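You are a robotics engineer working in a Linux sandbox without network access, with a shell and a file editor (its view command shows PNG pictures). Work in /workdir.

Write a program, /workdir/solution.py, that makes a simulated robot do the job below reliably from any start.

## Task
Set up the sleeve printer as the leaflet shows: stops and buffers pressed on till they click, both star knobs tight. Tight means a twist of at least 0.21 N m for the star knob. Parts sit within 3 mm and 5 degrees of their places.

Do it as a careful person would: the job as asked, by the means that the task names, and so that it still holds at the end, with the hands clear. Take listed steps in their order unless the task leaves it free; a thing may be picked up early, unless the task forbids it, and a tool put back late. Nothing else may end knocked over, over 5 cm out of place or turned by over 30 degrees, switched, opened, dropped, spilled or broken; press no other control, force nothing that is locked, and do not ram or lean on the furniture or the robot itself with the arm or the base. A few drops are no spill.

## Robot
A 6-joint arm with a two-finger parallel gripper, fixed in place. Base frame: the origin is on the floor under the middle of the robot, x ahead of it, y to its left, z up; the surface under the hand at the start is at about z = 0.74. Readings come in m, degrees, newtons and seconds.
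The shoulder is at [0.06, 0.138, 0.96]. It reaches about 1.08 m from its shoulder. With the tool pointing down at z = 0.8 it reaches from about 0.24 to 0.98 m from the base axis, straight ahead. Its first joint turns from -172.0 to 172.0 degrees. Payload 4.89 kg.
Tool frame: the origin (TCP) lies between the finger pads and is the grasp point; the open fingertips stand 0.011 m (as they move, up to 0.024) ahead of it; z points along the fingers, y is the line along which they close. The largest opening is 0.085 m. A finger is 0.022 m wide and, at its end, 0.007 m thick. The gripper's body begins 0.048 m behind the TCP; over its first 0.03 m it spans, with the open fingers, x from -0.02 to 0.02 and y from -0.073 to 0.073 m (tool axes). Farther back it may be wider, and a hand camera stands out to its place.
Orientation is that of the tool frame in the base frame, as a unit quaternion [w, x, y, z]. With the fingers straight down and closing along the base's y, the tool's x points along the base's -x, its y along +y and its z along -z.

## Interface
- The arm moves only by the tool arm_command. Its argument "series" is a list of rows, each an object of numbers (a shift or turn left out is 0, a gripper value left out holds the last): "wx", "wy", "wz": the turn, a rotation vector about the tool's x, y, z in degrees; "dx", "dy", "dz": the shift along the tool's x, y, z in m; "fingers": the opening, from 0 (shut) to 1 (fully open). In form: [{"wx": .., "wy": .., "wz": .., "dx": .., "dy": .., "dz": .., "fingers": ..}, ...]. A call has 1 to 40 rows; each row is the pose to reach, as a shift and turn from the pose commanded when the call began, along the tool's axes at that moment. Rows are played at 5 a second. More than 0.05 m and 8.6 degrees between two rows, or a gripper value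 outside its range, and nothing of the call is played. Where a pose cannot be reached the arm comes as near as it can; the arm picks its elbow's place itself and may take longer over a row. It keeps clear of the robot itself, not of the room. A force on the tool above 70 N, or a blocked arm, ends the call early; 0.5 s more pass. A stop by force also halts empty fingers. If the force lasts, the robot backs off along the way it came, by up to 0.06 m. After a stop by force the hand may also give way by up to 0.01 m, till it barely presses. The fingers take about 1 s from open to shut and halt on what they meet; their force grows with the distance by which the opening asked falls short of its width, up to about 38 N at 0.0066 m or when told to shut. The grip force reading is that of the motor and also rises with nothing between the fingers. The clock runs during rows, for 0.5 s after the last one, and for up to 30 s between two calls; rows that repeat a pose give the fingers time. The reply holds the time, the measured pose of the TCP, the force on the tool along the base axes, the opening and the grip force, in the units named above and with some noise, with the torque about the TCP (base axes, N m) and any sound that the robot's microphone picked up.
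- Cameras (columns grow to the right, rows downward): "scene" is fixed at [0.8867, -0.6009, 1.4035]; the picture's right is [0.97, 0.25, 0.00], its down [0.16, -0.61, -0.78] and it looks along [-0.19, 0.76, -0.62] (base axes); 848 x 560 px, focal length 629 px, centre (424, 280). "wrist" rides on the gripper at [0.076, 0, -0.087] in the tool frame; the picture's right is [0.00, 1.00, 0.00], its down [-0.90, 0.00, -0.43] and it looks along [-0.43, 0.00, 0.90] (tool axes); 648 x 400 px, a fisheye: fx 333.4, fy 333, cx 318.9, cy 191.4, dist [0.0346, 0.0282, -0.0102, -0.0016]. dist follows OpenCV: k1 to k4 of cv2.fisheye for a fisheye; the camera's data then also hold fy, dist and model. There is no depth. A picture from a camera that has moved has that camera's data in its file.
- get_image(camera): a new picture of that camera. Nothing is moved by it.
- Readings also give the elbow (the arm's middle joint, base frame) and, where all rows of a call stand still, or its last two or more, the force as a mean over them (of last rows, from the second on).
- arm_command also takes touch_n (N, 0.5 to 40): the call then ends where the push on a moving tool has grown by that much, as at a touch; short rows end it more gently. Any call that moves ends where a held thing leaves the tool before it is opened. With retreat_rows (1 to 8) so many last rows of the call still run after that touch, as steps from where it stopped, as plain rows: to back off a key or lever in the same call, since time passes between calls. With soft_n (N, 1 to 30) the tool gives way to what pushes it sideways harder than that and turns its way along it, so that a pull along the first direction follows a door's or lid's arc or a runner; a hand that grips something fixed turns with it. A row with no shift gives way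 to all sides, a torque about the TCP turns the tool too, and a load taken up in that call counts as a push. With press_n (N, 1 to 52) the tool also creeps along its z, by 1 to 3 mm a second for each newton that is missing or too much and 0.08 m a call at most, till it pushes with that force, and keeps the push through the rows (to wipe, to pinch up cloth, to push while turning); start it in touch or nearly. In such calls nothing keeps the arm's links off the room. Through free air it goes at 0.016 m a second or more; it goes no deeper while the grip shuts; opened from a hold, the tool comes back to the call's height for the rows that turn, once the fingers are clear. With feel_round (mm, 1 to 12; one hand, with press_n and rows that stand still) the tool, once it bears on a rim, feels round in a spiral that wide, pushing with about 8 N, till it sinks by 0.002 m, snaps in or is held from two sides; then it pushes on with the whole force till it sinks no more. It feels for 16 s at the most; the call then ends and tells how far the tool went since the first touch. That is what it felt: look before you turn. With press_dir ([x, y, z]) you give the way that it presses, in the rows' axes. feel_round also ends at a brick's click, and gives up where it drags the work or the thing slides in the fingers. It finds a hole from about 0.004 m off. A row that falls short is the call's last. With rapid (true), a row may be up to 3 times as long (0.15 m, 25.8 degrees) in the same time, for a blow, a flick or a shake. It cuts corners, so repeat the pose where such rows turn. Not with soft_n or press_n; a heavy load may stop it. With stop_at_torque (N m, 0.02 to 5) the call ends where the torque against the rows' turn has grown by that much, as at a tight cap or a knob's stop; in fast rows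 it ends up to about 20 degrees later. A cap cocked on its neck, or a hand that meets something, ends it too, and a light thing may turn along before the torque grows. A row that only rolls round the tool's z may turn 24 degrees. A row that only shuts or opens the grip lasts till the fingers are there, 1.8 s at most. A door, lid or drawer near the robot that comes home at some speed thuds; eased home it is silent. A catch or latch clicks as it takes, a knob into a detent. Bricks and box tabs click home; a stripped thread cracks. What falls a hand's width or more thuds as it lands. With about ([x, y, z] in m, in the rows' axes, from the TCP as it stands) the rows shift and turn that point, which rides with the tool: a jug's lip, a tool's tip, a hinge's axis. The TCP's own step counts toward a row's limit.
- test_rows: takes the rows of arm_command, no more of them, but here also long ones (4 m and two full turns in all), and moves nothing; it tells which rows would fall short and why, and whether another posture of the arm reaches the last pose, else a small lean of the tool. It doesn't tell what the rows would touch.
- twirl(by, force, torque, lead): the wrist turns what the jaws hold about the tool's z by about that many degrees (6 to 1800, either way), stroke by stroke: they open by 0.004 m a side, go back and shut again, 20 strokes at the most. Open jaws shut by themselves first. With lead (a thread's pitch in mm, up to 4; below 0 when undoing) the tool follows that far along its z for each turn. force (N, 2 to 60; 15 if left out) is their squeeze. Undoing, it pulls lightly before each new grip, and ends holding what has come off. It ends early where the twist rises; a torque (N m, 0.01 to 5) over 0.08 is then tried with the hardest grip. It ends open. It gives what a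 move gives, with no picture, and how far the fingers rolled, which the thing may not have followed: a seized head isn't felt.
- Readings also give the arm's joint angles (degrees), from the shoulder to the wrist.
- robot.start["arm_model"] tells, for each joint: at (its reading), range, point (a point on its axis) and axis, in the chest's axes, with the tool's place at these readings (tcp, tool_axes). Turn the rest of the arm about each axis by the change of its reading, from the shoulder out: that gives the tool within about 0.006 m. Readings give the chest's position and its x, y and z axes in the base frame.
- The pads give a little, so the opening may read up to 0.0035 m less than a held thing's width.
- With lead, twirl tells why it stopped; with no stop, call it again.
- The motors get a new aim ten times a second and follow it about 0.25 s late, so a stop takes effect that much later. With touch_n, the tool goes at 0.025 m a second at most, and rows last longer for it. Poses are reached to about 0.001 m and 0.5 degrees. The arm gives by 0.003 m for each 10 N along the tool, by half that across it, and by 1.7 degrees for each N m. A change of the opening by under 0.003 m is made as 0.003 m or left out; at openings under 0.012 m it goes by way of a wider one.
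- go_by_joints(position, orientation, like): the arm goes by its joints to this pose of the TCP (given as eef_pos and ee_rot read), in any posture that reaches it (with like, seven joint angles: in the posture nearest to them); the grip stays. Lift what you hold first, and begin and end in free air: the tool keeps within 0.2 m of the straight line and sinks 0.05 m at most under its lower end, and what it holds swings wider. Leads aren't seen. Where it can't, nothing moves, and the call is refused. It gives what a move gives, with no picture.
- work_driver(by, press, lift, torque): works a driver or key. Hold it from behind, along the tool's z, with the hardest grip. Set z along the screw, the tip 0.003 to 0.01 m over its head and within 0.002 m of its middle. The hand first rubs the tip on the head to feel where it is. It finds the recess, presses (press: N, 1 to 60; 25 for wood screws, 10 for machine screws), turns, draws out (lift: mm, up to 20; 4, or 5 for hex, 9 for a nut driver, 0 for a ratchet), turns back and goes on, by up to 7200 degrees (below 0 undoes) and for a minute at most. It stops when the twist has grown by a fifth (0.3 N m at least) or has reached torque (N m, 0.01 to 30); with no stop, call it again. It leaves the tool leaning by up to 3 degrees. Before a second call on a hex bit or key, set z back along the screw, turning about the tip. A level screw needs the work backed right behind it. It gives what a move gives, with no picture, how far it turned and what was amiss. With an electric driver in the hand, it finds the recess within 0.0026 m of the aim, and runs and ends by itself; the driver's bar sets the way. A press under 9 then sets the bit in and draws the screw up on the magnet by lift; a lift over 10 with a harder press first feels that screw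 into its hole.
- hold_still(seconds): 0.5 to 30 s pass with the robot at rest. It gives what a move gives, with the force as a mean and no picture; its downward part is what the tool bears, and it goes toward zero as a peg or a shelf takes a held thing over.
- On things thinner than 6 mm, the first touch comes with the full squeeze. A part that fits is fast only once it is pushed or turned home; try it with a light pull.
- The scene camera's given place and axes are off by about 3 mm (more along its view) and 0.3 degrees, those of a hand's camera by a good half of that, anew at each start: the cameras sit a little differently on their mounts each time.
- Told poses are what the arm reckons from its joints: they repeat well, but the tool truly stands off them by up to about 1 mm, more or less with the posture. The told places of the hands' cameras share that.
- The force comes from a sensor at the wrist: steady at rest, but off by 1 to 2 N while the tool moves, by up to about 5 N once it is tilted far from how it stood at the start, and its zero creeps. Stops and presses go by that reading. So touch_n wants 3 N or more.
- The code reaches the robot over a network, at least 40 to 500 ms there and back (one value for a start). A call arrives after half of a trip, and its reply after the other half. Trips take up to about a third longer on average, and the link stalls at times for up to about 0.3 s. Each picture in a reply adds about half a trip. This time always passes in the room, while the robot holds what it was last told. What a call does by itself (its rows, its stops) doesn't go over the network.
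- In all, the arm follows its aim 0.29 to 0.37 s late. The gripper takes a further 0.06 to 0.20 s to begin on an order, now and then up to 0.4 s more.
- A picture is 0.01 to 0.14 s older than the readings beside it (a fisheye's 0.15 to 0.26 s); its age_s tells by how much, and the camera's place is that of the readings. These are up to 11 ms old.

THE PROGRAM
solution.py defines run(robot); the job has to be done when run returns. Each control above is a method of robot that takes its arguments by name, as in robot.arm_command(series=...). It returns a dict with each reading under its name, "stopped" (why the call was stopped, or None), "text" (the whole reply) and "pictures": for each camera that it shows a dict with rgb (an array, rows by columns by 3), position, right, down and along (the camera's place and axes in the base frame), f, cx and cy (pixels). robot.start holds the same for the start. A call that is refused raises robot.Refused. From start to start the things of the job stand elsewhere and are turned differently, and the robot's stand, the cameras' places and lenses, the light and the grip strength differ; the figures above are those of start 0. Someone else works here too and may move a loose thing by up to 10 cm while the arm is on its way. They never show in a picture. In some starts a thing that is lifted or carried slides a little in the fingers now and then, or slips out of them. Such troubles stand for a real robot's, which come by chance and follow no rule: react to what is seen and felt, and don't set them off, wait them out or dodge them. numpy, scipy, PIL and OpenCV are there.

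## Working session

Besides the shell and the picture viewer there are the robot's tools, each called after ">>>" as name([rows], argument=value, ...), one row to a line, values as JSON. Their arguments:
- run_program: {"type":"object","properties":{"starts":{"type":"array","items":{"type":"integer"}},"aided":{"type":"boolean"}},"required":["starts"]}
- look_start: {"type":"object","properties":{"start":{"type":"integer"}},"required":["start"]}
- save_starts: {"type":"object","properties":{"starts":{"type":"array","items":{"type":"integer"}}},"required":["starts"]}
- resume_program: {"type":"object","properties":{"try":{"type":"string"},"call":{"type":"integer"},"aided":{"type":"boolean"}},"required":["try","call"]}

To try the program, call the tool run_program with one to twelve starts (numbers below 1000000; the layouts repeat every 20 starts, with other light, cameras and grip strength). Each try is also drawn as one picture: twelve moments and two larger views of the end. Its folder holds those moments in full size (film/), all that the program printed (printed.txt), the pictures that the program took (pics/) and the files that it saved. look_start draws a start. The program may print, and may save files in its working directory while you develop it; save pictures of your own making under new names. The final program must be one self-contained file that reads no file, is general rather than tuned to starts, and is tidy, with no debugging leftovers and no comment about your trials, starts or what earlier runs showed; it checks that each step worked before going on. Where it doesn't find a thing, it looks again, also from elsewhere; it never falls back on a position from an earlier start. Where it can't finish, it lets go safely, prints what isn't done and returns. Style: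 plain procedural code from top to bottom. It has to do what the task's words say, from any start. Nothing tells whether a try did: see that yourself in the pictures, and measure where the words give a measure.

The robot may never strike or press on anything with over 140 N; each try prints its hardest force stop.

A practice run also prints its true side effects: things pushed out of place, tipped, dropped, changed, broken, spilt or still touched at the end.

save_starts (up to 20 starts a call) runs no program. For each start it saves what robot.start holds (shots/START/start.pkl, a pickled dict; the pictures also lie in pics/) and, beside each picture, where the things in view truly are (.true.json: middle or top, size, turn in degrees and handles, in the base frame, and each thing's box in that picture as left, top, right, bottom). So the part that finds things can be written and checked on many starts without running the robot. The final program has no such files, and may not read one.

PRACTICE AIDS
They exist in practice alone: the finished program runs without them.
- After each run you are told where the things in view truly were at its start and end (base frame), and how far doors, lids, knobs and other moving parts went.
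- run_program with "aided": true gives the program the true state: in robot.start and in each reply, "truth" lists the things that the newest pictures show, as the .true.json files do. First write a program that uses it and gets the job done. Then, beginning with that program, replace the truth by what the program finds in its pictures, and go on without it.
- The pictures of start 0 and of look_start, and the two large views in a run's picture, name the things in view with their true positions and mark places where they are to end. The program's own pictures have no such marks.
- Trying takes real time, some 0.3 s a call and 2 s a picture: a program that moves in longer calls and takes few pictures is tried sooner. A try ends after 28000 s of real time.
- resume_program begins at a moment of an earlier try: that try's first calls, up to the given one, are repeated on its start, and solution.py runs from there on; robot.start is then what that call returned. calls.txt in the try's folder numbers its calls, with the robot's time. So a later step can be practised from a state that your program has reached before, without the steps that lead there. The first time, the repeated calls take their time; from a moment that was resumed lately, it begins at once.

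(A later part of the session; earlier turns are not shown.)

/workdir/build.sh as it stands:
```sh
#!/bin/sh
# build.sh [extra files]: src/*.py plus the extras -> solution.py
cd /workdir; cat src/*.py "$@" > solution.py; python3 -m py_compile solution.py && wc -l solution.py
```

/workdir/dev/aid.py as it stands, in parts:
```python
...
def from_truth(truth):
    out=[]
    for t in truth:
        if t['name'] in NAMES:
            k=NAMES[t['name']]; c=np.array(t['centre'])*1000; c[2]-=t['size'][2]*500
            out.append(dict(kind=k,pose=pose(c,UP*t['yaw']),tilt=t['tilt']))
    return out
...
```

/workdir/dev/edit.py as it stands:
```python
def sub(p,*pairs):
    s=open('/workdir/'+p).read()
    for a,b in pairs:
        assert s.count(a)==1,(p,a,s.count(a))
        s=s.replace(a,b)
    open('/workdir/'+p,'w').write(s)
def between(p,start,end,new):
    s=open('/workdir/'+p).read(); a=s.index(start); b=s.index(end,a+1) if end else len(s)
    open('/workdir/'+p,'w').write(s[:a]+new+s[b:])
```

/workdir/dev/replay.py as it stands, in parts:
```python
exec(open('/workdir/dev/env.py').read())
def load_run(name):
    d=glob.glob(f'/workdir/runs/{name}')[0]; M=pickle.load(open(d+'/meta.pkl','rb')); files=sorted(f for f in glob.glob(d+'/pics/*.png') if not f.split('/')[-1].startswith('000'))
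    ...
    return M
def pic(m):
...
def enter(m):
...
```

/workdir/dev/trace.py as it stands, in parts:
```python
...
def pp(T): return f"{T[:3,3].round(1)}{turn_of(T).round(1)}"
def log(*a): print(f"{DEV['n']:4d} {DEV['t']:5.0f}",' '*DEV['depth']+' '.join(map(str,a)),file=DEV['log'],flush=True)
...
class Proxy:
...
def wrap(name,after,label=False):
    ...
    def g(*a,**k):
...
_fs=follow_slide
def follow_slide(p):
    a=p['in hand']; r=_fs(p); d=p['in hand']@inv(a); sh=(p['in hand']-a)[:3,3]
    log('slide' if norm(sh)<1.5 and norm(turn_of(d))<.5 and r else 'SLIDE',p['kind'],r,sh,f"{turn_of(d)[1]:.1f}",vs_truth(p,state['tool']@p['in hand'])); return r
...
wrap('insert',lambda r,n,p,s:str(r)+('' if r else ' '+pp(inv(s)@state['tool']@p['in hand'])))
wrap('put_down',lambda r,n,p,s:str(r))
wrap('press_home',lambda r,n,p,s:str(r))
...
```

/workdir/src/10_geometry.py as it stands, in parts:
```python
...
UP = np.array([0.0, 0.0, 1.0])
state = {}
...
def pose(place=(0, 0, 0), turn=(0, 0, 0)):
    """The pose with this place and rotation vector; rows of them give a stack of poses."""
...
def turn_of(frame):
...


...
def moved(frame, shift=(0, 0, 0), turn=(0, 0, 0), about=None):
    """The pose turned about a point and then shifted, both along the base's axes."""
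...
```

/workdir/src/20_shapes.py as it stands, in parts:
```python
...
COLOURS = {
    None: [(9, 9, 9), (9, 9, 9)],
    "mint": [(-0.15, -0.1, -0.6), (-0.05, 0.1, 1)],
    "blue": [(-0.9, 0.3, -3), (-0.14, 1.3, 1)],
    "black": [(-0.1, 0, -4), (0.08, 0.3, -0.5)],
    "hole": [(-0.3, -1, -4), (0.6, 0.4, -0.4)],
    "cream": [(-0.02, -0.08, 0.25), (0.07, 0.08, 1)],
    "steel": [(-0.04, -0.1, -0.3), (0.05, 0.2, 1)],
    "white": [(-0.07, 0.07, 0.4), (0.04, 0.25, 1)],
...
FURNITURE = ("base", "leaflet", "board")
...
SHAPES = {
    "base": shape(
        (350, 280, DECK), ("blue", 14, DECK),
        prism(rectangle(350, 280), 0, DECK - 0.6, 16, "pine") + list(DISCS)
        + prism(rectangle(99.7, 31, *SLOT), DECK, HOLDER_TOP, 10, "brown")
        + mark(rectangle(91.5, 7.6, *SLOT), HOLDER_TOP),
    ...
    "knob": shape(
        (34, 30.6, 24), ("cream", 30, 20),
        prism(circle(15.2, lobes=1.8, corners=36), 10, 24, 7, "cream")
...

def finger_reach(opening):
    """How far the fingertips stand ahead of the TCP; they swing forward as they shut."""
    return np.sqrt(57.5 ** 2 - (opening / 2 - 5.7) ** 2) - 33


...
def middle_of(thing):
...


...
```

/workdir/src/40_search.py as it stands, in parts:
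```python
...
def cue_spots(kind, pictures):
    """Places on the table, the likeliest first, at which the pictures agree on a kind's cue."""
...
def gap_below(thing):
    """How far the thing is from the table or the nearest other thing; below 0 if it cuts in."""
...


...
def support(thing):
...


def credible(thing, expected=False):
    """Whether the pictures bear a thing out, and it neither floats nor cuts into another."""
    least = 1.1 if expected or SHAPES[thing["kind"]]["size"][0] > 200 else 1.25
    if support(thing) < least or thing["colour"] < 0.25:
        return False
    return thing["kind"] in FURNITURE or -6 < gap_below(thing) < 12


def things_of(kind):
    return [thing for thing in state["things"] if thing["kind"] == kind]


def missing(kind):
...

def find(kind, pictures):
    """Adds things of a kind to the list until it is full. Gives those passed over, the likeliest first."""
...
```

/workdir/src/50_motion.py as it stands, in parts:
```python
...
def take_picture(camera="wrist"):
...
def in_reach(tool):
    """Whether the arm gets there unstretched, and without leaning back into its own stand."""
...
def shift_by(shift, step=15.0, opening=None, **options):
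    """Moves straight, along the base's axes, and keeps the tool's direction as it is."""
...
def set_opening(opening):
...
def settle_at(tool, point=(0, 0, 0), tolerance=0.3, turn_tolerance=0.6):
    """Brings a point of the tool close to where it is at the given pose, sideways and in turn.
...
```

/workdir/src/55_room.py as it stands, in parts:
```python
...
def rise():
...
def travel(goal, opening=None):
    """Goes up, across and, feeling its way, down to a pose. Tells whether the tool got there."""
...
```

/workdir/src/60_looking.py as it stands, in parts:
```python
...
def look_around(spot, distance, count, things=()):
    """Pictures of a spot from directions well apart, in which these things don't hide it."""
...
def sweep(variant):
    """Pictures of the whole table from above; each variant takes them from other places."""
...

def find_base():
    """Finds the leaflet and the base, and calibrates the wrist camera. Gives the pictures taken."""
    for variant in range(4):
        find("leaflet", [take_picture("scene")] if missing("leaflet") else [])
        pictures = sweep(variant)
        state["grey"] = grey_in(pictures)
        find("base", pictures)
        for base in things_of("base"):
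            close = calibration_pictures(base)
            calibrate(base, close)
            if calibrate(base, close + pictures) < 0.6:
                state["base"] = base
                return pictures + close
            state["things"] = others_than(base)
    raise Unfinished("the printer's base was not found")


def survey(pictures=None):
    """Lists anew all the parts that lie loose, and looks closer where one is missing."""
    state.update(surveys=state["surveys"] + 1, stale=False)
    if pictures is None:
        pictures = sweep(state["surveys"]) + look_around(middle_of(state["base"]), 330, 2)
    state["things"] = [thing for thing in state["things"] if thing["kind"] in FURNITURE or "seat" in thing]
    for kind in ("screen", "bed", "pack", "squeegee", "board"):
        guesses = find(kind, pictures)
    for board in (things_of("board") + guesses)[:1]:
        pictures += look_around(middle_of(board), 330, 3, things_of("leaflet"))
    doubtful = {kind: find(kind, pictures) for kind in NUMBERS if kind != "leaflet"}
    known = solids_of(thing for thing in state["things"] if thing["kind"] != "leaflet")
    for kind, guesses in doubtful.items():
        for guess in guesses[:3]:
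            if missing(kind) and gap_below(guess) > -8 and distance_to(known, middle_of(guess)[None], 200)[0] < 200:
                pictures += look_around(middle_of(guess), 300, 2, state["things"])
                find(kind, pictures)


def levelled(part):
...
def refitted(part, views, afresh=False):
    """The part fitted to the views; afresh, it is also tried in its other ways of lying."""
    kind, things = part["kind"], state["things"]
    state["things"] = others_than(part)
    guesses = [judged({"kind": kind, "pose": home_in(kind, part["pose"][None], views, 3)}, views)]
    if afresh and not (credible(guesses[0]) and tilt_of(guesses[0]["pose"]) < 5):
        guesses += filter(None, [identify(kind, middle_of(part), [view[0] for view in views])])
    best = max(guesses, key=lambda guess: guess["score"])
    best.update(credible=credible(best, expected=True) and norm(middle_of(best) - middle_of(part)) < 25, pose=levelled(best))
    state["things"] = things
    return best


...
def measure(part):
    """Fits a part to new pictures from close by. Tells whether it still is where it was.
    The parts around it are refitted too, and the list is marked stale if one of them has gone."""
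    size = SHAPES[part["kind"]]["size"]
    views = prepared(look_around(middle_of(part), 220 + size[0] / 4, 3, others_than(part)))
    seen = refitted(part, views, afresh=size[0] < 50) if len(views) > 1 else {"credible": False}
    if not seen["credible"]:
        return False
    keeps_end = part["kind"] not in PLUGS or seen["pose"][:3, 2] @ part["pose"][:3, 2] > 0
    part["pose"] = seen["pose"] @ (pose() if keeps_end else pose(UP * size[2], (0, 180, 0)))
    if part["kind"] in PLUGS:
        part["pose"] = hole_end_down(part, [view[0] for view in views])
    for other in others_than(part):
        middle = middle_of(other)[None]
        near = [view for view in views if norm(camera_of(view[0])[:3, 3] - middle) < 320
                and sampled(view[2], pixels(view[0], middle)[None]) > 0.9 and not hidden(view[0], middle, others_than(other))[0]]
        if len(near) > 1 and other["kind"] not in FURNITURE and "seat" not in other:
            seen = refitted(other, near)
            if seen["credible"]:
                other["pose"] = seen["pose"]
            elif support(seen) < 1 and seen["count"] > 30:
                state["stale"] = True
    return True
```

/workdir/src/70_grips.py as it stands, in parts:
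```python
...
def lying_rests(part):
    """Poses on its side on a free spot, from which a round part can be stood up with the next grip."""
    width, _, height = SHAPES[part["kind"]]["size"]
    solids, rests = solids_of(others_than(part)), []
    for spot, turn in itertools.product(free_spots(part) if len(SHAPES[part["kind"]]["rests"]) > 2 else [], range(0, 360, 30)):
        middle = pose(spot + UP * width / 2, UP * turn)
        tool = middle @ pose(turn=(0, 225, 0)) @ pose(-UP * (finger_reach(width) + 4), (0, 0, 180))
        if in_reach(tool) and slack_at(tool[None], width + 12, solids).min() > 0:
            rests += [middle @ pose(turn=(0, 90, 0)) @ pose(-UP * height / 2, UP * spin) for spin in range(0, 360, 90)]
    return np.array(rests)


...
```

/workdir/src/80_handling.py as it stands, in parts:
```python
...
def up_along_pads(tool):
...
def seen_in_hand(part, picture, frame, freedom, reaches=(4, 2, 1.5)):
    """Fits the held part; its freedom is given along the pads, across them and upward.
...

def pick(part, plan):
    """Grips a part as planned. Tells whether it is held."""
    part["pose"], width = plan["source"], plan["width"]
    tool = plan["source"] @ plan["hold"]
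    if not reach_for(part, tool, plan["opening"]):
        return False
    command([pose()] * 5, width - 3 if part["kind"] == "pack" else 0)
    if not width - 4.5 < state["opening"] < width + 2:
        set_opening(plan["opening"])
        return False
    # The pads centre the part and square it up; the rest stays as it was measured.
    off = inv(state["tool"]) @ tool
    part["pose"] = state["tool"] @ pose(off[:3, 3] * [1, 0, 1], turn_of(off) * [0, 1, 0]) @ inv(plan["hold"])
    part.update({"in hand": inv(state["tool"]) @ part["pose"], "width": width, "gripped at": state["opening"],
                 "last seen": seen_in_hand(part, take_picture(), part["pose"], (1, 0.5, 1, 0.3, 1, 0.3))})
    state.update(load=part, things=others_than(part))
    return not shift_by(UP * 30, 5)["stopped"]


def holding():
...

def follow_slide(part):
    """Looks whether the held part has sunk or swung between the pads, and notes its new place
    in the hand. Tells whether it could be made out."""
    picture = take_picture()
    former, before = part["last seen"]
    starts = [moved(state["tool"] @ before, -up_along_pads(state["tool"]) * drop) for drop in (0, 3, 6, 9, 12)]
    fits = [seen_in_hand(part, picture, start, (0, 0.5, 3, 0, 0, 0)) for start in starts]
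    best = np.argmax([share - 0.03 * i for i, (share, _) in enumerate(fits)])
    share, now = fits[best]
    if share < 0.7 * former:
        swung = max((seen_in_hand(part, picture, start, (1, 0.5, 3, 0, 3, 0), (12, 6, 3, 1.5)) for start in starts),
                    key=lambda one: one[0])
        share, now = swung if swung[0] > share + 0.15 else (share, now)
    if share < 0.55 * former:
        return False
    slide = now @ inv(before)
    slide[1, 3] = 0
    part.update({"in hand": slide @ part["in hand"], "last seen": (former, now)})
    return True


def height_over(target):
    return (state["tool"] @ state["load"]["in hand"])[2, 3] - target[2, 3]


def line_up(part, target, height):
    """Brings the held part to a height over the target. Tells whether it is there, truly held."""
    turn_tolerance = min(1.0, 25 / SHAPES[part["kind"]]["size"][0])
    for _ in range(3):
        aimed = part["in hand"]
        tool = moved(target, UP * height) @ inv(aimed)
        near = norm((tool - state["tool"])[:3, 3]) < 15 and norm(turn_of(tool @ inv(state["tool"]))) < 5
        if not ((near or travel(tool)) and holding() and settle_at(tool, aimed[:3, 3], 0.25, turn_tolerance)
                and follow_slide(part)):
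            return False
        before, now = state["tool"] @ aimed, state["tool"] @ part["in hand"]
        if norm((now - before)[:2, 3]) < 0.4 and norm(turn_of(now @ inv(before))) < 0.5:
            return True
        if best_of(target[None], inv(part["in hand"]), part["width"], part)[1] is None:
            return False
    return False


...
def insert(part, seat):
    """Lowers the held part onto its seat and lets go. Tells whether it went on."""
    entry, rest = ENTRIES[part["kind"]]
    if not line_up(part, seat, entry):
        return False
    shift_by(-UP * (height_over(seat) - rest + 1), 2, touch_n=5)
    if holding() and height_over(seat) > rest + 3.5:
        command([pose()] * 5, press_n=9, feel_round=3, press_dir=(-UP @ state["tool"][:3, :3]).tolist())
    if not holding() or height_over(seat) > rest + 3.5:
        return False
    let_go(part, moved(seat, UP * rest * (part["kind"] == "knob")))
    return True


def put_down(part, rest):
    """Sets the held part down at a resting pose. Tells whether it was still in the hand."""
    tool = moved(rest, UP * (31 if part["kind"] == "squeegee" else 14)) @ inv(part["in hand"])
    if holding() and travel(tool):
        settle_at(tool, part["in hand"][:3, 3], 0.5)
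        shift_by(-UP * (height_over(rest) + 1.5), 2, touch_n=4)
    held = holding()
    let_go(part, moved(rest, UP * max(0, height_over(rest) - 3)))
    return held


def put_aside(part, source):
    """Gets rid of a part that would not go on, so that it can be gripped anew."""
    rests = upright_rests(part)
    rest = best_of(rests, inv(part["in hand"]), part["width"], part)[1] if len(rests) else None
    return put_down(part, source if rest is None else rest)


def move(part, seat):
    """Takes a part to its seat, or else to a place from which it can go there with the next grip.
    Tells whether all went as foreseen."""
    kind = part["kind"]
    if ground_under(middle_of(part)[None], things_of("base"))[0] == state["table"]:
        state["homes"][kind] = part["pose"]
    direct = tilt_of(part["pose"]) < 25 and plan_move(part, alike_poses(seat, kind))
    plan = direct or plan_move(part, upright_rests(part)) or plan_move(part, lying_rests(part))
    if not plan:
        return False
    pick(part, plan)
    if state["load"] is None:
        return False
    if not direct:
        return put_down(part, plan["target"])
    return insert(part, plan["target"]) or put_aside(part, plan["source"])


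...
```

View /workdir/v/a.png

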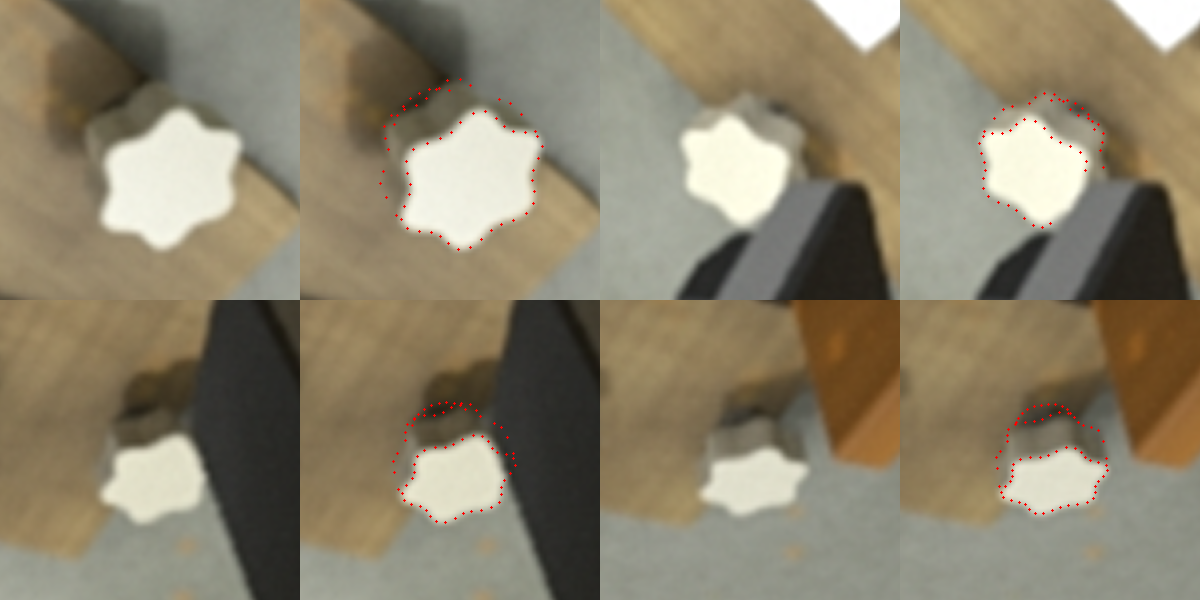

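```bash
cd /workdir && cat > dev/t18.py <<'E'
exec(open('/workdir/dev/replay.py').read())
for r in sys.argv[1:]:
    M=load_run(r); Q=[m for m in M if m['label'].startswith(('find_base','survey')) and m['n']<60 and m['camera']=='wrist']; last=[m for m in M if m['label'].startswith('measure')][0]
    enter(last); pics=[pic(m) for m in Q]; L=things_of('leaflet')[0]
    T={tuple(middle_of(t).round()) for m in Q for t in from_truth(m['truth']) if t['kind']=='knob'}
    state['things']=[t for t in state['things'] if t['kind'] not in('knob','plate')]; out=[]
    for lo in (.25,.45,.6):
        COLOURS['x']=[(-0.02,-0.08,lo),(0.07,0.08,1.2)]; SHAPES['knob']['cue']=('x',30,20)
        sp=np.array(cue_spots('knob',pics)); out.append([int(np.r_[np.flatnonzero(norm((sp-c)[:,:2],axis=1)<12),999][0]) for c in T])
    state['things']=[]; d=find('leaflet',pics[:9]); F=things_of('leaflet')
    print(r,out,'leaflet',round(support(L),2) if 'share' in L else '',[(round(norm(middle_of(t)-middle_of(L))),round(float(support(t)),2)) for t in F or d[:2]],bool(F),flush=True)
E
export OMP_NUM_THREADS=1; (python3 dev/t18.py 015_start0 015_start1 015_start5 015_start6 015_start7 015_start8 012_start11 012_start2 & python3 dev/t18.py 015_start9 015_start10 015_start12 015_start15 015_start16 015_start17 012_start14; wait)
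```

```text
015_start0 [[0, 1], [0, 1], [1, 0]] leaflet  [(13, 2.16)] True
015_start9 [[0, 1], [0, 1], [0, 1]] leaflet  [(771, 0.72), (160, 0.32)] False
015_start1 [[1, 0], [1, 0], [1, 0]] leaflet  [(8, 2.09)] True
015_start10 [[1, 0], [1, 0], [1, 0]] leaflet  [(852, 1.03), (410, 0.85)] False
015_start5 [[1, 0], [1, 0], [0, 1]] leaflet  [(602, 1.73)] True
015_start12 [[20, 0], [2, 0], [1, 0]] leaflet  [(636, 1.7)] True
015_start6 [[1, 0], [1, 0], [1, 0]] leaflet  [(741, 0.76), (105, 0.58)] False
015_start15 [[6, 0], [1, 0], [0, 1]] leaflet  [(622, 1.08), (761, 0.61)] False
015_start7 [[1, 0], [1, 0], [1, 0]] leaflet  [(814, 1.05), (89, 0.52)] False
015_start16 [[1, 0], [0, 1], [0, 1]] leaflet  [(851, 0.88), (59, 0.51)] False
015_start8 [[1, 0], [1, 0], [0, 1]] leaflet  [(15, 1.95)] True
015_start17 [[1, 0], [1, 0], [1, 0]] leaflet  [(25, 1.46)] True
012_start11 [[1, 0], [3, 0], [6, 0]] leaflet  [(741, 0.99), (45, 0.48)] False
012_start14 [[0, 1], [1, 0], [1, 0]] leaflet  [(785, 1.06), (844, 0.6)] False
012_start2 [[0, 1], [0, 1], [0, 1]] leaflet  [(604, 1.61)] True
```

```bash
cd /workdir && python3 - <<'E'
exec(open('dev/edit.py').read())
sub('src/20_shapes.py',('''    "steel":''','''    "lit cream": [(-0.02, -0.08, 0.42), (0.07, 0.08, 1.2)],
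    "steel":'''),('(34, 30.6, 24), ("cream", 30, 20)','(34, 30.6, 24), ("lit cream", 30, 20)'))
between('src/40_search.py','def credible(','def things_of','''def credible(thing, least=1.25):
    """Whether the pictures bear a thing out, and it neither floats nor cuts into another."""
    if SHAPES[thing["kind"]]["size"][0] > 200:
        least = min(least, 1.1)
    if support(thing) < least or thing["colour"] < least / 5:
        return False
    return thing["kind"] in FURNITURE or -6 < gap_below(thing) < 12


''')
sub('src/60_looking.py',('credible(best, expected=True)','credible(best, 0.9)'),
('''            if seen["credible"]:
                other["pose"] = seen["pose"]
            elif support(seen) < 1 and seen["count"] > 30:''','''            if seen["credible"] and support(seen) > 1.2:
                other["pose"] = seen["pose"]
            elif support(seen) < 0.8 and seen["count"] > 30:'''),
('''                pictures += look_around(middle_of(guess), 300, 2, state["things"])
                find(kind, pictures)
''','''                pictures += look_around(middle_of(guess), 300, 2, state["things"])
                again = find(kind, pictures)
                state["things"] += [thing for thing in again[:1] if missing(kind) and credible(thing, 1.1)]
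'''),
('''        find("leaflet", [take_picture("scene")] if missing("leaflet") else [])
        pictures = sweep(variant)
''','''        find_leaflet()
        pictures = sweep(variant)
        find_leaflet()
'''),
('''def find_base():''','''def find_leaflet():
    if missing("leaflet"):
        find("leaflet", [take_picture("scene")])


def find_base():'''))
between('src/80_handling.py','    fits = [seen_in_hand(part, picture, start, (0, 0.5','    if share < 0.55','''    sunk = [seen_in_hand(part, picture, start, (0, 0.5, 3, 0, 0, 0)) for start in starts]
    swung = [seen_in_hand(part, picture, start, (1, 0.5, 3, 0, 3, 0), (10, 5, 3, 1.5)) for start in starts]
    doubt = 0.07 if SHAPES[part["kind"]]["size"][0] > 200 else 0.3
    merits = [share - 0.02 * i - doubt * (fits is swung) for fits in (sunk, swung) for i, (share, _) in enumerate(fits)]
    share, now = (sunk + swung)[np.argmax(merits)]
''')
sub('src/80_handling.py',('''    pick(part, plan)
    if state["load"] is None:
        return False
    if not direct:
        return put_down(part, plan["target"])
    return insert(part, plan["target"]) or put_aside(part, plan["source"])
''','''    if not pick(part, plan):
        if state["load"]:
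            put_down(part, plan["source"])
    elif not direct:
        put_down(part, plan["target"])
    elif not insert(part, plan["target"]):
        put_aside(part, plan["source"])
'''),('''    if not plan:
        return False
''','''    if not plan:
        return
'''),('''with the next grip.
    Tells whether all went as foreseen."""''','''with the next grip."""'''),
('moved(rest, UP * max(0, height_over(rest) - 3)))\n    return held\n','moved(rest, UP * holding() * max(0, height_over(rest) - 3)))\n'),
('    held = holding()\n',''),
('''resting pose. Tells whether it was still in the hand."""''','''resting pose and lets go."""'''),
('    return put_down(part, source if rest is None else rest)','    put_down(part, source if rest is None else rest)'))
sub('src/90_job.py',('''    rise()''','''    rise()
    if in_reach(moved(state["tool"], UP * 80)):
        shift_by(UP * 80)
'''))
sub('dev/trace.py',("wrap('put_down',lambda r,n,p,s:str(r))","wrap('put_down',lambda r,n,p,s:'done')"))
E
cat > dev/t14.py <<'E'
exec(open('/workdir/dev/replay.py').read())
for r in sys.argv[1:]:
  M=load_run(r)
  for i,m in enumerate(M):
    if m['label'].startswith('follow_slide') and M[i-1]['label'].startswith('pick'):
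        enter(m); p=dict(m['load'])
        Q=pic(m); take_picture=lambda:Q; a=p['in hand']; f=p['last seen'][0]; ok=follow_slide(p)
        s=seen_in_hand(p,Q,state['tool']@p['last seen'][1],(0,0,0,0,0,0),(1.5,))[0]
        d=(p['in hand']-a)[:3,3]; w=turn_of(p['in hand']@inv(a))[1].round(1)
        T=[t for t in from_truth(m['truth']) if t['kind']==p['kind']]; e=min([middle_of(dict(p,pose=state['tool']@p['in hand']))-middle_of(t) for t in T],key=norm,default=0)
        if not ok or norm(d)>1 or abs(w)>.3 or s<.65*f or norm(e)>2: print(r[4:],m['n'],p['kind'],ok,f"{f:.2f} {s:.2f}",d,w,'err',e)
E
export OMP_NUM_THREADS=1; (python3 dev/t14.py 015_start0 015_start1 015_start5 015_start6 015_start7 015_start8 & python3 dev/t14.py 015_start9 015_start10 015_start12 015_start15 015_start16 015_start17; wait)
```

```text
start9 300 stop True 0.68 0.83 [-0.  -0.   0.4] 0.0 err [ 0.11  0.42 -2.09]
start10 296 buffer True 0.71 0.46 [-0.   -0.    0.05] -0.0 err [-0.25  0.55  0.56]
start12 457 screen True 0.88 0.83 [0.42 0.   4.  ] 2.2 err [ 0.48 -0.6  -0.95]
start12 763 squeegee True 0.68 0.76 [-0.01  0.   -2.01] 0.0 err [-0.01 -0.17  1.59]
start15 161 stop True 0.91 0.59 [-0.   -0.   -0.27] 0.0 err [-0.48  0.17 -0.79]
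start17 538 plate True 1.00 0.64 [ 0.   -0.   -0.35] -0.0 err [ 0.46 -0.3  -0.48]
start1 701 squeegee True 0.74 0.66 [ 0.01 -0.    2.28] 0.0 err [ 0.73  0.44 -2.92]
start5 168 stop True 0.82 0.84 [-1.41  0.    2.29] 2.1 err [ 0.83 -0.19 -1.81]
start6 82 bed True 0.75 0.88 [0.87 0.   9.4 ] 2.8 err [-0.37  0.02 -0.18]
start6 620 knob True 0.90 0.74 [ 0.28  0.   -3.95] 1.5 err [ 0.4   0.65 -0.14]
start6 780 squeegee True 0.67 0.56 [-0.    0.    4.72] -0.0 err [-0.33  0.58 -0.96]
start7 486 buffer True 0.81 0.50 [-0.02  0.    2.56] 0.0 err [ 0.   -0.23 -2.62]
start8 758 squeegee True 0.69 0.65 [ 0.   -0.   -1.55] 0.0 err [-0.51  0.19  0.89]
```

```bash
cd /workdir && python3 - <<'E'
exec(open('dev/edit.py').read())
between('src/80_handling.py','def follow_slide','def height_over','''def follow_slide(part):
    """Looks whether the held part has sunk or swung between the pads, and notes where it now is."""
    picture = take_picture()
    former, before = part["last seen"]
    doubt = 0.07 if is_large(part["kind"]) else 0.3
    fits = []
    for drop in (0, 3, -3, 6, -6, 9, 12):
        start = moved(state["tool"] @ before, -up_along_pads(state["tool"]) * drop)
        sunk = seen_in_hand(part, picture, start, (0, 0.5, 3, 0, 0, 0))
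        swung = seen_in_hand(part, picture, start, (1, 0.5, 3, 0, 3, 0), (10, 5, 3, 1.5))
        fits += [(sunk[0] - abs(drop) / 100, *sunk), (swung[0] - abs(drop) / 100 - doubt, *swung)]
    _, share, now = max(fits, key=lambda one: one[0])
    if share > 0.55 * former:
        slide = now @ inv(before)
        slide[1, 3] = 0
        part.update({"in hand": slide @ part["in hand"], "last seen": (former, now)})


''')
sub('src/80_handling.py',('''        if not ((near or travel(tool)) and holding() and settle_at(tool, aimed[:3, 3], 0.25, turn_tolerance)
                and follow_slide(part)):
            return False
''','''        if not ((near or travel(tool)) and holding() and settle_at(tool, aimed[:3, 3], 0.25, turn_tolerance)):
            return False
        follow_slide(part)
'''),('(height_over(seat) - rest + 1)','(height_over(seat) - rest + 3)'),
('if not holding() or height_over(seat) > rest + 3.5:','if not holding() or height_over(seat) > rest + 5:'))
sub('src/20_shapes.py',('def finger_reach','''def is_large(kind):
    return SHAPES[kind]["size"][0] > 200


def finger_reach'''))
sub('src/40_search.py',('''SHAPES[thing["kind"]]["size"][0] > 200:''','''is_large(thing["kind"]):'''))
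sub('dev/trace.py',("r=_fs(p); d=","_fs(p); r=True; d="))
E
cat > dev/drop.py <<'E'

# ---- dev: let parts fall on purpose, to try out the recovery
_follow=follow; DROP={}
def follow(way,opening=None):
    L=state['load']
    if L and not DROP:
        DROP['rng']=g=np.random.default_rng(int(abs(state['mount'][0,3])*1e4))
        DROP['kinds']={'stop','buffer','plate','knob',['bed','screen','pack','pack'][g.integers(4)]}
    if L and L['kind'] in DROP['kinds'] and len(way)>3:
        DROP['kinds'].discard(L['kind']); k=int(DROP['rng'].integers(1,len(way)+1))
        _follow(way[:k]); log('DROP',L['kind'],k,len(way),pp(state['tool']))
        set_opening(L['width']+12); set_opening(0); return False
    return _follow(way,opening)
E
./build.sh dev/trace.py dev/drop.py
```

```text
1485 solution.py
```

>>> run_program(starts=[23,24,33,38,39,41,45,52], aided=true)

```text
start 23: the program ran to its end; ended at 3317 s after 1196 calls; force stops 0; side effects: none; picture: runs/016_start23/film.png
truly, at the start (base frame, m): printer base middle [0.569, 0.11, 0.765], turned -45.0 degrees; printing bed middle [0.428, 0.311, 0.755], turned 49.0 degrees; orange screen middle [0.245, 0.416, 0.757], turned 84.0 degrees; clamp plate middle [0.733, -0.084, 0.75], turned -47.0 degrees; clamp plate middle [0.788, -0.142, 0.75], turned -47.0 degrees; small squeegee middle [0.85, -0.015, 0.788], turned -47.0 degrees; blank sleeve pack middle [0.833, -0.253, 0.756], turned -143.0 degrees; register stop middle [0.651, -0.116, 0.755], turned -74.0 degrees; register stop middle [0.712, -0.17, 0.755], turned -93.0 degrees; register stop middle [0.794, -0.096, 0.755], turned 119.0 degrees; rubber buffer middle [0.945, -0.091, 0.756], turned -180.0 degrees; rubber buffer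 middle [0.838, -0.164, 0.756], turned 136.0 degrees; star knob middle [0.773, -0.022, 0.758], turned -160.0 degrees; star knob middle [0.882, -0.089, 0.758], turned -154.0 degrees; hinge plate middle [0.649, 0.189, 0.787], turned to -0.0 degrees (shut 0.0, open 100.0); printer leaflet middle [0.757, 0.391, 0.873], turned -48.0 degrees
truly, at the end (base frame, m): printer base middle [0.569, 0.11, 0.765], turned -45.0 degrees; orange screen middle [0.597, 0.137, 0.798], turned -45.0 degrees; clamp plate middle [0.578, 0.244, 0.814], turned -45.0 degrees; clamp plate middle [0.704, 0.117, 0.814], turned -45.0 degrees; small squeegee middle [0.588, -0.042, 0.809], turned -45.0 degrees; blank sleeve pack middle [0.466, 0.08, 0.777], turned 135.0 degrees; star knob middle [0.704, 0.117, 0.83], turned -6.0 degrees; star knob middle [0.576, 0.245, 0.83], turned -64.0 degrees; press parts board middle [0.8, -0.138, 0.754], turned -47.0 degrees; hinge plate middle [0.649, 0.19, 0.787], turned to -0.0 degrees (shut 0.0, open 100.0)
truly, parts that move: hinge plate turns from 0 (shut) to 100 (open) degrees: -0 at the start, -0 to -0 on the way, -0 at the end
The printer is set up.

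start 24: the program ran to its end; ended at 2960 s after 1183 calls; force stops 0; side effects: none; picture: runs/016_start24/film.png
truly, at the start (base frame, m): printer base middle [0.675, 0.145, 0.765], turned -45.0 degrees; printing bed middle [0.535, 0.336, 0.755], turned 47.0 degrees; orange screen middle [0.385, 0.508, 0.757], turned 106.0 degrees; clamp plate middle [0.885, 0.045, 0.75], turned 119.0 degrees; clamp plate middle [0.922, -0.099, 0.75], turned -82.0 degrees; small squeegee middle [0.958, 0.039, 0.788], turned -45.0 degrees; blank sleeve pack middle [0.96, -0.161, 0.756], turned 45.0 degrees; register stop middle [1.018, -0.016, 0.755], turned -30.0 degrees; register stop middle [0.839, -0.187, 0.755], turned -16.0 degrees; register stop middle [0.865, -0.143, 0.755], turned 12.0 degrees; rubber buffer middle [0.775, -0.18, 0.75], turned -126.0 degrees; rubber buffer middle [0.815, -0.117, 0.756], turned 48.0 degrees; star knob middle [0.751, -0.117, 0.758], turned 35.0 degrees; star knob middle [0.924, -0.012, 0.758], turned -70.0 degrees; screen board middle [0.467, 0.398, 0.743], turned -43.0 degrees; hinge plate middle [0.755, 0.225, 0.787], turned to -0.0 degrees (shut 0.0, open 100.0)
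truly, at the end (base frame, m): printer base middle [0.675, 0.145, 0.765], turned -45.0 degrees; orange screen middle [0.703, 0.171, 0.798], turned -45.0 degrees; clamp plate middle [0.682, 0.279, 0.814], turned -45.0 degrees; clamp plate middle [0.81, 0.152, 0.814], turned -45.0 degrees; small squeegee middle [0.693, -0.006, 0.809], turned -45.0 degrees; blank sleeve pack middle [0.573, 0.115, 0.777], turned -45.0 degrees; star knob middle [0.683, 0.28, 0.83], turned 55.0 degrees; star knob middle [0.81, 0.152, 0.83], turned 115.0 degrees; hinge plate middle [0.755, 0.225, 0.787], turned to -0.0 degrees (shut 0.0, open 100.0); press parts board middle [0.912, -0.085, 0.754], turned -45.0 degrees
truly, parts that move: hinge plate turns from 0 (shut) to 100 (open) degrees: -0 at the start, -0 to -0 on the way, -0 at the end
The printer is set up.

start 33: the program ran to its end; ended at 859 s after 324 calls; force stops 0; side effects: sp stop0 on the floor; picture: runs/016_start33/film.png
truly, at the start (base frame, m): printer base middle [0.605, 0.216, 0.765], turned -45.0 degrees; printing bed middle [0.435, 0.383, 0.755], turned 45.0 degrees; orange screen middle [0.314, 0.576, 0.757], turned 157.0 degrees; clamp plate middle [0.793, 0.022, 0.75], turned 48.0 degrees; clamp plate middle [0.849, -0.021, 0.75], turned -26.0 degrees; small squeegee middle [0.887, 0.11, 0.788], turned -45.0 degrees; blank sleeve pack middle [0.948, -0.038, 0.756], turned -142.0 degrees; register stop middle [0.661, -0.04, 0.755], turned -166.0 degrees; register stop middle [0.784, -0.035, 0.755], turned -134.0 degrees; register stop middle [0.728, -0.079, 0.755], turned 69.0 degrees; rubber buffer middle [0.965, 0.074, 0.756], turned -108.0 degrees; rubber buffer middle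 [0.82, -0.059, 0.756], turned 126.0 degrees; star knob middle [0.817, 0.081, 0.758], turned 135.0 degrees; star knob middle [0.905, 0.033, 0.758], turned 23.0 degrees
truly, at the end (base frame, m): printer base middle [0.605, 0.216, 0.765], turned -45.0 degrees; printing bed middle [0.631, 0.243, 0.776], turned -45.0 degrees; orange screen middle [0.314, 0.576, 0.757], turned 157.0 degrees; clamp plate middle [0.793, 0.022, 0.75], turned 48.0 degrees; clamp plate middle [0.849, -0.021, 0.75], turned -26.0 degrees; small squeegee middle [0.887, 0.11, 0.788], turned -45.0 degrees; blank sleeve pack middle [0.948, -0.038, 0.756], turned -142.0 degrees; register stop middle [0.784, -0.035, 0.755], turned -134.0 degrees; register stop middle [0.728, -0.079, 0.755], turned 69.0 degrees; rubber buffer middle [0.965, 0.074, 0.756], turned -108.0 degrees; rubber buffer middle [0.82, -0.059, 0.756], turned 126.0 degrees; star knob middle [0.817, 0.081, 0.758], turned 135.0 degrees; star knob middle [0.905, 0.033, 0.758], turned 23.0 degrees; hinge plate middle [0.684, 0.296, 0.787], turned to -0.0 degrees (shut 0.0, open 100.0); press parts board middle [0.841, -0.014, 0.754], turned -45.0 degrees; printer leaflet middle [0.861, 0.432, 0.873], turned -54.0 degrees
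truly, parts that move: hinge plate turns from 0 (shut) to 100 (open) degrees: -0 at the start, -0 to -0 on the way, -0 at the end
Stopped because no loose stop was found. Not done: stop, stop, stop, buffer, buffer, screen, plate, plate, knob, knob, pack, squeegee

start 38: the program ran to its end; ended at 681 s after 237 calls; force stops 0; side effects: none; picture: runs/016_start38/film.png
truly, at the start (base frame, m): printer base middle [0.569, 0.18, 0.765], turned -45.0 degrees; printing bed middle [0.396, 0.386, 0.755], turned 44.0 degrees; orange screen middle [0.352, 0.545, 0.757], turned -125.0 degrees; clamp plate middle [0.738, 0.002, 0.75], turned -45.0 degrees; clamp plate middle [0.832, -0.057, 0.75], turned 62.0 degrees; small squeegee middle [0.852, 0.074, 0.788], turned -45.0 degrees; blank sleeve pack middle [0.945, -0.091, 0.755], turned 42.0 degrees; register stop middle [0.615, -0.074, 0.755], turned -145.0 degrees; register stop middle [0.688, -0.108, 0.755], turned 135.0 degrees; register stop middle [0.775, -0.054, 0.755], turned -72.0 degrees; rubber buffer middle [0.689, -0.032, 0.756], turned 135.0 degrees; rubber buffer middle [0.783, -0.095, 0.756], turned 31.0 degrees; star knob middle [0.677, -0.152, 0.752], turned 127.0 degrees; star knob middle [0.719, -0.071, 0.758], turned -50.0 degrees
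truly, at the end (base frame, m): printer base middle [0.569, 0.18, 0.765], turned -45.0 degrees; printing bed middle [0.396, 0.386, 0.755], turned 44.0 degrees; orange screen middle [0.351, 0.545, 0.757], turned -125.0 degrees; clamp plate middle [0.738, 0.002, 0.75], turned -45.0 degrees; clamp plate middle [0.832, -0.057, 0.75], turned 62.0 degrees; small squeegee middle [0.852, 0.074, 0.788], turned -45.0 degrees; blank sleeve pack middle [0.945, -0.091, 0.755], turned 42.0 degrees; register stop middle [0.615, -0.074, 0.755], turned -145.0 degrees; register stop middle [0.688, -0.108, 0.755], turned 135.0 degrees; register stop middle [0.775, -0.054, 0.755], turned -72.0 degrees; rubber buffer middle [0.689, -0.032, 0.756], turned 135.0 degrees; rubber buffer middle [0.783, -0.095, 0.756], turned 31.0 degrees; star knob middle [0.677, -0.152, 0.752], turned 127.0 degrees; star knob middle [0.719, -0.071, 0.758], turned -50.0 degrees; screen board middle [0.331, 0.452, 0.743], turned -46.0 degrees; hinge plate middle [0.649, 0.26, 0.787], turned to -0.0 degrees (shut 0.0, open 100.0)
truly, parts that move: hinge plate turns from 0 (shut) to 100 (open) degrees: -0 at the start, -0 to -0 on the way, -0 at the end
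Stopped because the bed would not go on. Not done: bed, stop, stop, stop, buffer, buffer, screen, plate, plate, knob, knob, pack, squeegee

start 39: the program ran to its end; ended at 2796 s after 1055 calls; force stops 0; side effects: none; picture: runs/016_start39/film.png
truly, at the start (base frame, m): printer base middle [0.64, 0.039, 0.765], turned -45.0 degrees; printing bed middle [0.485, 0.208, 0.755], turned -133.0 degrees; orange screen middle [0.375, 0.321, 0.757], turned 48.0 degrees; clamp plate middle [0.786, -0.12, 0.75], turned 172.0 degrees; clamp plate middle [0.829, -0.17, 0.75], turned 85.0 degrees; small squeegee middle [0.923, -0.067, 0.788], turned -45.0 degrees; blank sleeve pack middle [0.925, -0.267, 0.756], turned 45.0 degrees; register stop middle [0.799, -0.313, 0.755], turned -171.0 degrees; register stop middle [0.759, -0.25, 0.755], turned 135.0 degrees; register stop middle [0.847, -0.273, 0.755], turned 19.0 degrees; rubber buffer middle [0.673, -0.231, 0.75], turned 162.0 degrees; rubber buffer middle [0.923, -0.191, 0.756], turned 160.0 degrees; star knob middle [0.996, -0.105, 0.758], turned 44.0 degrees; star knob middle [0.799, -0.226, 0.758], turned 42.0 degrees; hinge plate middle [0.72, 0.119, 0.787], turned to -0.0 degrees (shut 0.0, open 100.0); screen board middle [0.409, 0.29, 0.743], turned -42.0 degrees
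truly, at the end (base frame, m): printer base middle [0.64, 0.039, 0.765], turned -45.0 degrees; orange screen middle [0.667, 0.067, 0.798], turned -45.0 degrees; clamp plate middle [0.646, 0.174, 0.814], turned 135.0 degrees; clamp plate middle [0.774, 0.047, 0.814], turned 135.0 degrees; small squeegee middle [0.658, -0.112, 0.809], turned -45.0 degrees; blank sleeve pack middle [0.536, 0.009, 0.777], turned -45.0 degrees; rubber buffer middle [0.534, 0.11, 0.777], turned 122.0 degrees; rubber buffer middle [0.711, -0.067, 0.777], turned 169.0 degrees; star knob middle [0.647, 0.174, 0.83], turned 56.0 degrees; star knob middle [0.775, 0.047, 0.83], turned -65.0 degrees; press parts board middle [0.877, -0.191, 0.754], turned -45.0 degrees
truly, parts that move: hinge plate turns from 0 (shut) to 100 (open) degrees: -0 at the start, -0 to -0 on the way, -0 at the end
The printer is set up.

start 41: the program ran to its end; ended at 3096 s after 1128 calls; force stops 0; side effects: none; picture: runs/016_start41/film.png
truly, at the start (base frame, m): printer base middle [0.675, 0.145, 0.765], turned -45.0 degrees; printing bed middle [0.512, 0.343, 0.755], turned 47.0 degrees; orange screen middle [0.36, 0.424, 0.757], turned 47.0 degrees; clamp plate middle [0.814, -0.039, 0.75], turned -25.0 degrees; clamp plate middle [0.847, -0.091, 0.75], turned -160.0 degrees; small squeegee middle [0.958, 0.039, 0.788], turned -45.0 degrees; blank sleeve pack middle [0.96, -0.161, 0.756], turned 45.0 degrees; register stop middle [1.036, -0.028, 0.755], turned -11.0 degrees; register stop middle [0.814, -0.151, 0.755], turned -99.0 degrees; register stop middle [0.839, -0.2, 0.755], turned -159.0 degrees; rubber buffer middle [0.748, -0.154, 0.75], turned 38.0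 degrees; rubber buffer middle [0.87, -0.158, 0.756], turned 161.0 degrees; star knob middle [0.859, 0.001, 0.758], turned -149.0 degrees; star knob middle [0.924, -0.03, 0.758], turned -64.0 degrees
truly, at the end (base frame, m): printer base middle [0.675, 0.145, 0.765], turned -45.0 degrees; orange screen middle [0.703, 0.172, 0.798], turned -45.0 degrees; clamp plate middle [0.683, 0.28, 0.814], turned -45.0 degrees; clamp plate middle [0.81, 0.152, 0.814], turned 135.0 degrees; small squeegee middle [0.694, -0.006, 0.809], turned -45.0 degrees; blank sleeve pack middle [0.573, 0.115, 0.777], turned -45.0 degrees; rubber buffer middle [0.57, 0.216, 0.777], turned 127.0 degrees; rubber buffer middle [0.746, 0.039, 0.777], turned 177.0 degrees; star knob middle [0.81, 0.152, 0.83], turned -4.0 degrees; star knob middle [0.683, 0.28, 0.83], turned -124.0 degrees; press parts board middle [0.912, -0.085, 0.754], turned -45.0 degrees
truly, parts that move: hinge plate turns from 0 (shut) to 100 (open) degrees: -0 at the start, -0 to -0 on the way, -0 at the end
The printer is set up.

start 45: the program ran to its end; ended at 3023 s after 1279 calls; force stops 0; side effects: none; picture: runs/016_start45/film.png
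truly, at the start (base frame, m): printer base middle [0.65, 0.046, 0.765], turned 133.0 degrees; printing bed middle [0.524, 0.316, 0.755], turned 46.0 degrees; orange screen middle [0.432, 0.481, 0.757], turned 54.0 degrees; clamp plate middle [0.844, -0.104, 0.75], turned -45.0 degrees; clamp plate middle [0.9, -0.161, 0.75], turned -45.0 degrees; small squeegee middle [0.958, -0.032, 0.788], turned -45.0 degrees; blank sleeve pack middle [0.933, -0.251, 0.756], turned 36.0 degrees; register stop middle [0.757, -0.177, 0.755], turned 135.0 degrees; register stop middle [0.821, -0.217, 0.755], turned -47.0 degrees; register stop middle [1.006, -0.115, 0.755], turned -156.0 degrees; rubber buffer middle [0.831, -0.158, 0.756], turned 147.0 degrees; rubber buffer middle [0.791, -0.231, 0.756], turned 39.0 degrees; star knob middle [0.887, -0.06, 0.758], turned 135.0 degrees; star knob middle [0.94, -0.113, 0.758], turned 135.0 degrees; screen board middle [0.458, 0.381, 0.743], turned -44.0 degrees; hinge plate middle [0.567, -0.031, 0.787], turned to -0.0 degrees (shut 0.0, open 100.0)
truly, at the end (base frame, m): printer base middle [0.65, 0.046, 0.765], turned 133.0 degrees; orange screen middle [0.622, 0.02, 0.798], turned 133.0 degrees; clamp plate middle [0.638, -0.089, 0.814], turned 133.0 degrees; clamp plate middle [0.515, 0.043, 0.814], turned -47.0 degrees; small squeegee middle [0.958, -0.032, 0.788], turned -45.0 degrees; blank sleeve pack middle [0.933, -0.251, 0.756], turned 36.0 degrees; register stop middle [0.719, -0.083, 0.777], turned -25.0 degrees; star knob middle [0.876, -0.004, 0.756], turned -43.0 degrees; star knob middle [0.94, -0.113, 0.758], turned 135.0 degrees; press parts board middle [0.912, -0.156, 0.754], turned -45.0 degrees;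 printer leaflet middle [0.919, 0.275, 0.873], turned -54.0 degrees; hinge plate middle [0.567, -0.031, 0.787], turned to -0.0 degrees (shut 0.0, open 100.0)
truly, parts that move: hinge plate turns from 0 (shut) to 100 (open) degrees: -0 at the start, -0 to -0 on the way, -0 at the end
Stopped because the knob would not go on. Not done: knob, knob, pack, squeegee

start 52: the program ran to its end; ended at 1349 s after 440 calls; force stops 0; side effects: none; picture: runs/016_start52/film.png
truly, at the start (base frame, m): printer base middle [0.66, 0.017, 0.765], turned -134.0 degrees; printing bed middle [0.542, 0.212, 0.754], turned 62.0 degrees; orange screen middle [0.299, 0.339, 0.757], turned 17.0 degrees; clamp plate middle [0.813, -0.152, 0.75], turned -41.0 degrees; clamp plate middle [0.859, -0.203, 0.75], turned -130.0 degrees; small squeegee middle [0.923, -0.072, 0.788], turned -41.0 degrees; blank sleeve pack middle [0.938, -0.272, 0.756], turned 49.0 degrees; register stop middle [0.776, -0.196, 0.755], turned -114.0 degrees; register stop middle [0.904, -0.125, 0.755], turned 89.0 degrees; register stop middle [0.761, -0.263, 0.755], turned -22.0 degrees; rubber buffer middle [0.801, -0.08, 0.75], turned 128.0 degrees; rubber buffer middle [0.915, -0.207, 0.756], turned 127.0 degrees; star knob middle [1.029, -0.133, 0.758], turned -89.0 degrees; star knob middle [0.869, -0.266, 0.758], turned -28.0 degrees
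truly, at the end (base frame, m): printer base middle [0.66, 0.017, 0.765], turned -134.0 degrees; printing bed middle [0.687, -0.01, 0.776], turned 46.0 degrees; orange screen middle [0.299, 0.339, 0.757], turned 17.0 degrees; clamp plate middle [0.813, -0.152, 0.75], turned -41.0 degrees; clamp plate middle [0.859, -0.203, 0.75], turned -130.0 degrees; small squeegee middle [0.923, -0.072, 0.788], turned -41.0 degrees; blank sleeve pack middle [0.938, -0.272, 0.756], turned 49.0 degrees; register stop middle [0.763, 0.011, 0.776], turned -67.0 degrees; register stop middle [0.787, 0.091, 0.777], turned -20.0 degrees; register stop middle [0.761, -0.263, 0.755], turned -22.0 degrees; rubber buffer middle [0.801, -0.08, 0.75], turned 128.0 degrees; rubber buffer middle [0.915, -0.207, 0.756], turned 127.0 degrees; star knob middle [1.029, -0.133, 0.758], turned -89.0 degrees; star knob middle [0.869, -0.266, 0.758], turned -28.0 degrees; hinge plate middle [0.741, -0.062, 0.787], turned to -0.0 degrees (shut 0.0, open 100.0); press parts board middle [0.885, -0.199, 0.754], turned -41.0 degrees
truly, parts that move: hinge plate turns from 0 (shut) to 100 (open) degrees: -0 at the start, -0 to -0 on the way, -0 at the end
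Stopped because the stop would not go on. Not done: stop, stop, buffer, buffer, screen, plate, plate, knob, knob, pack, squeegee
```

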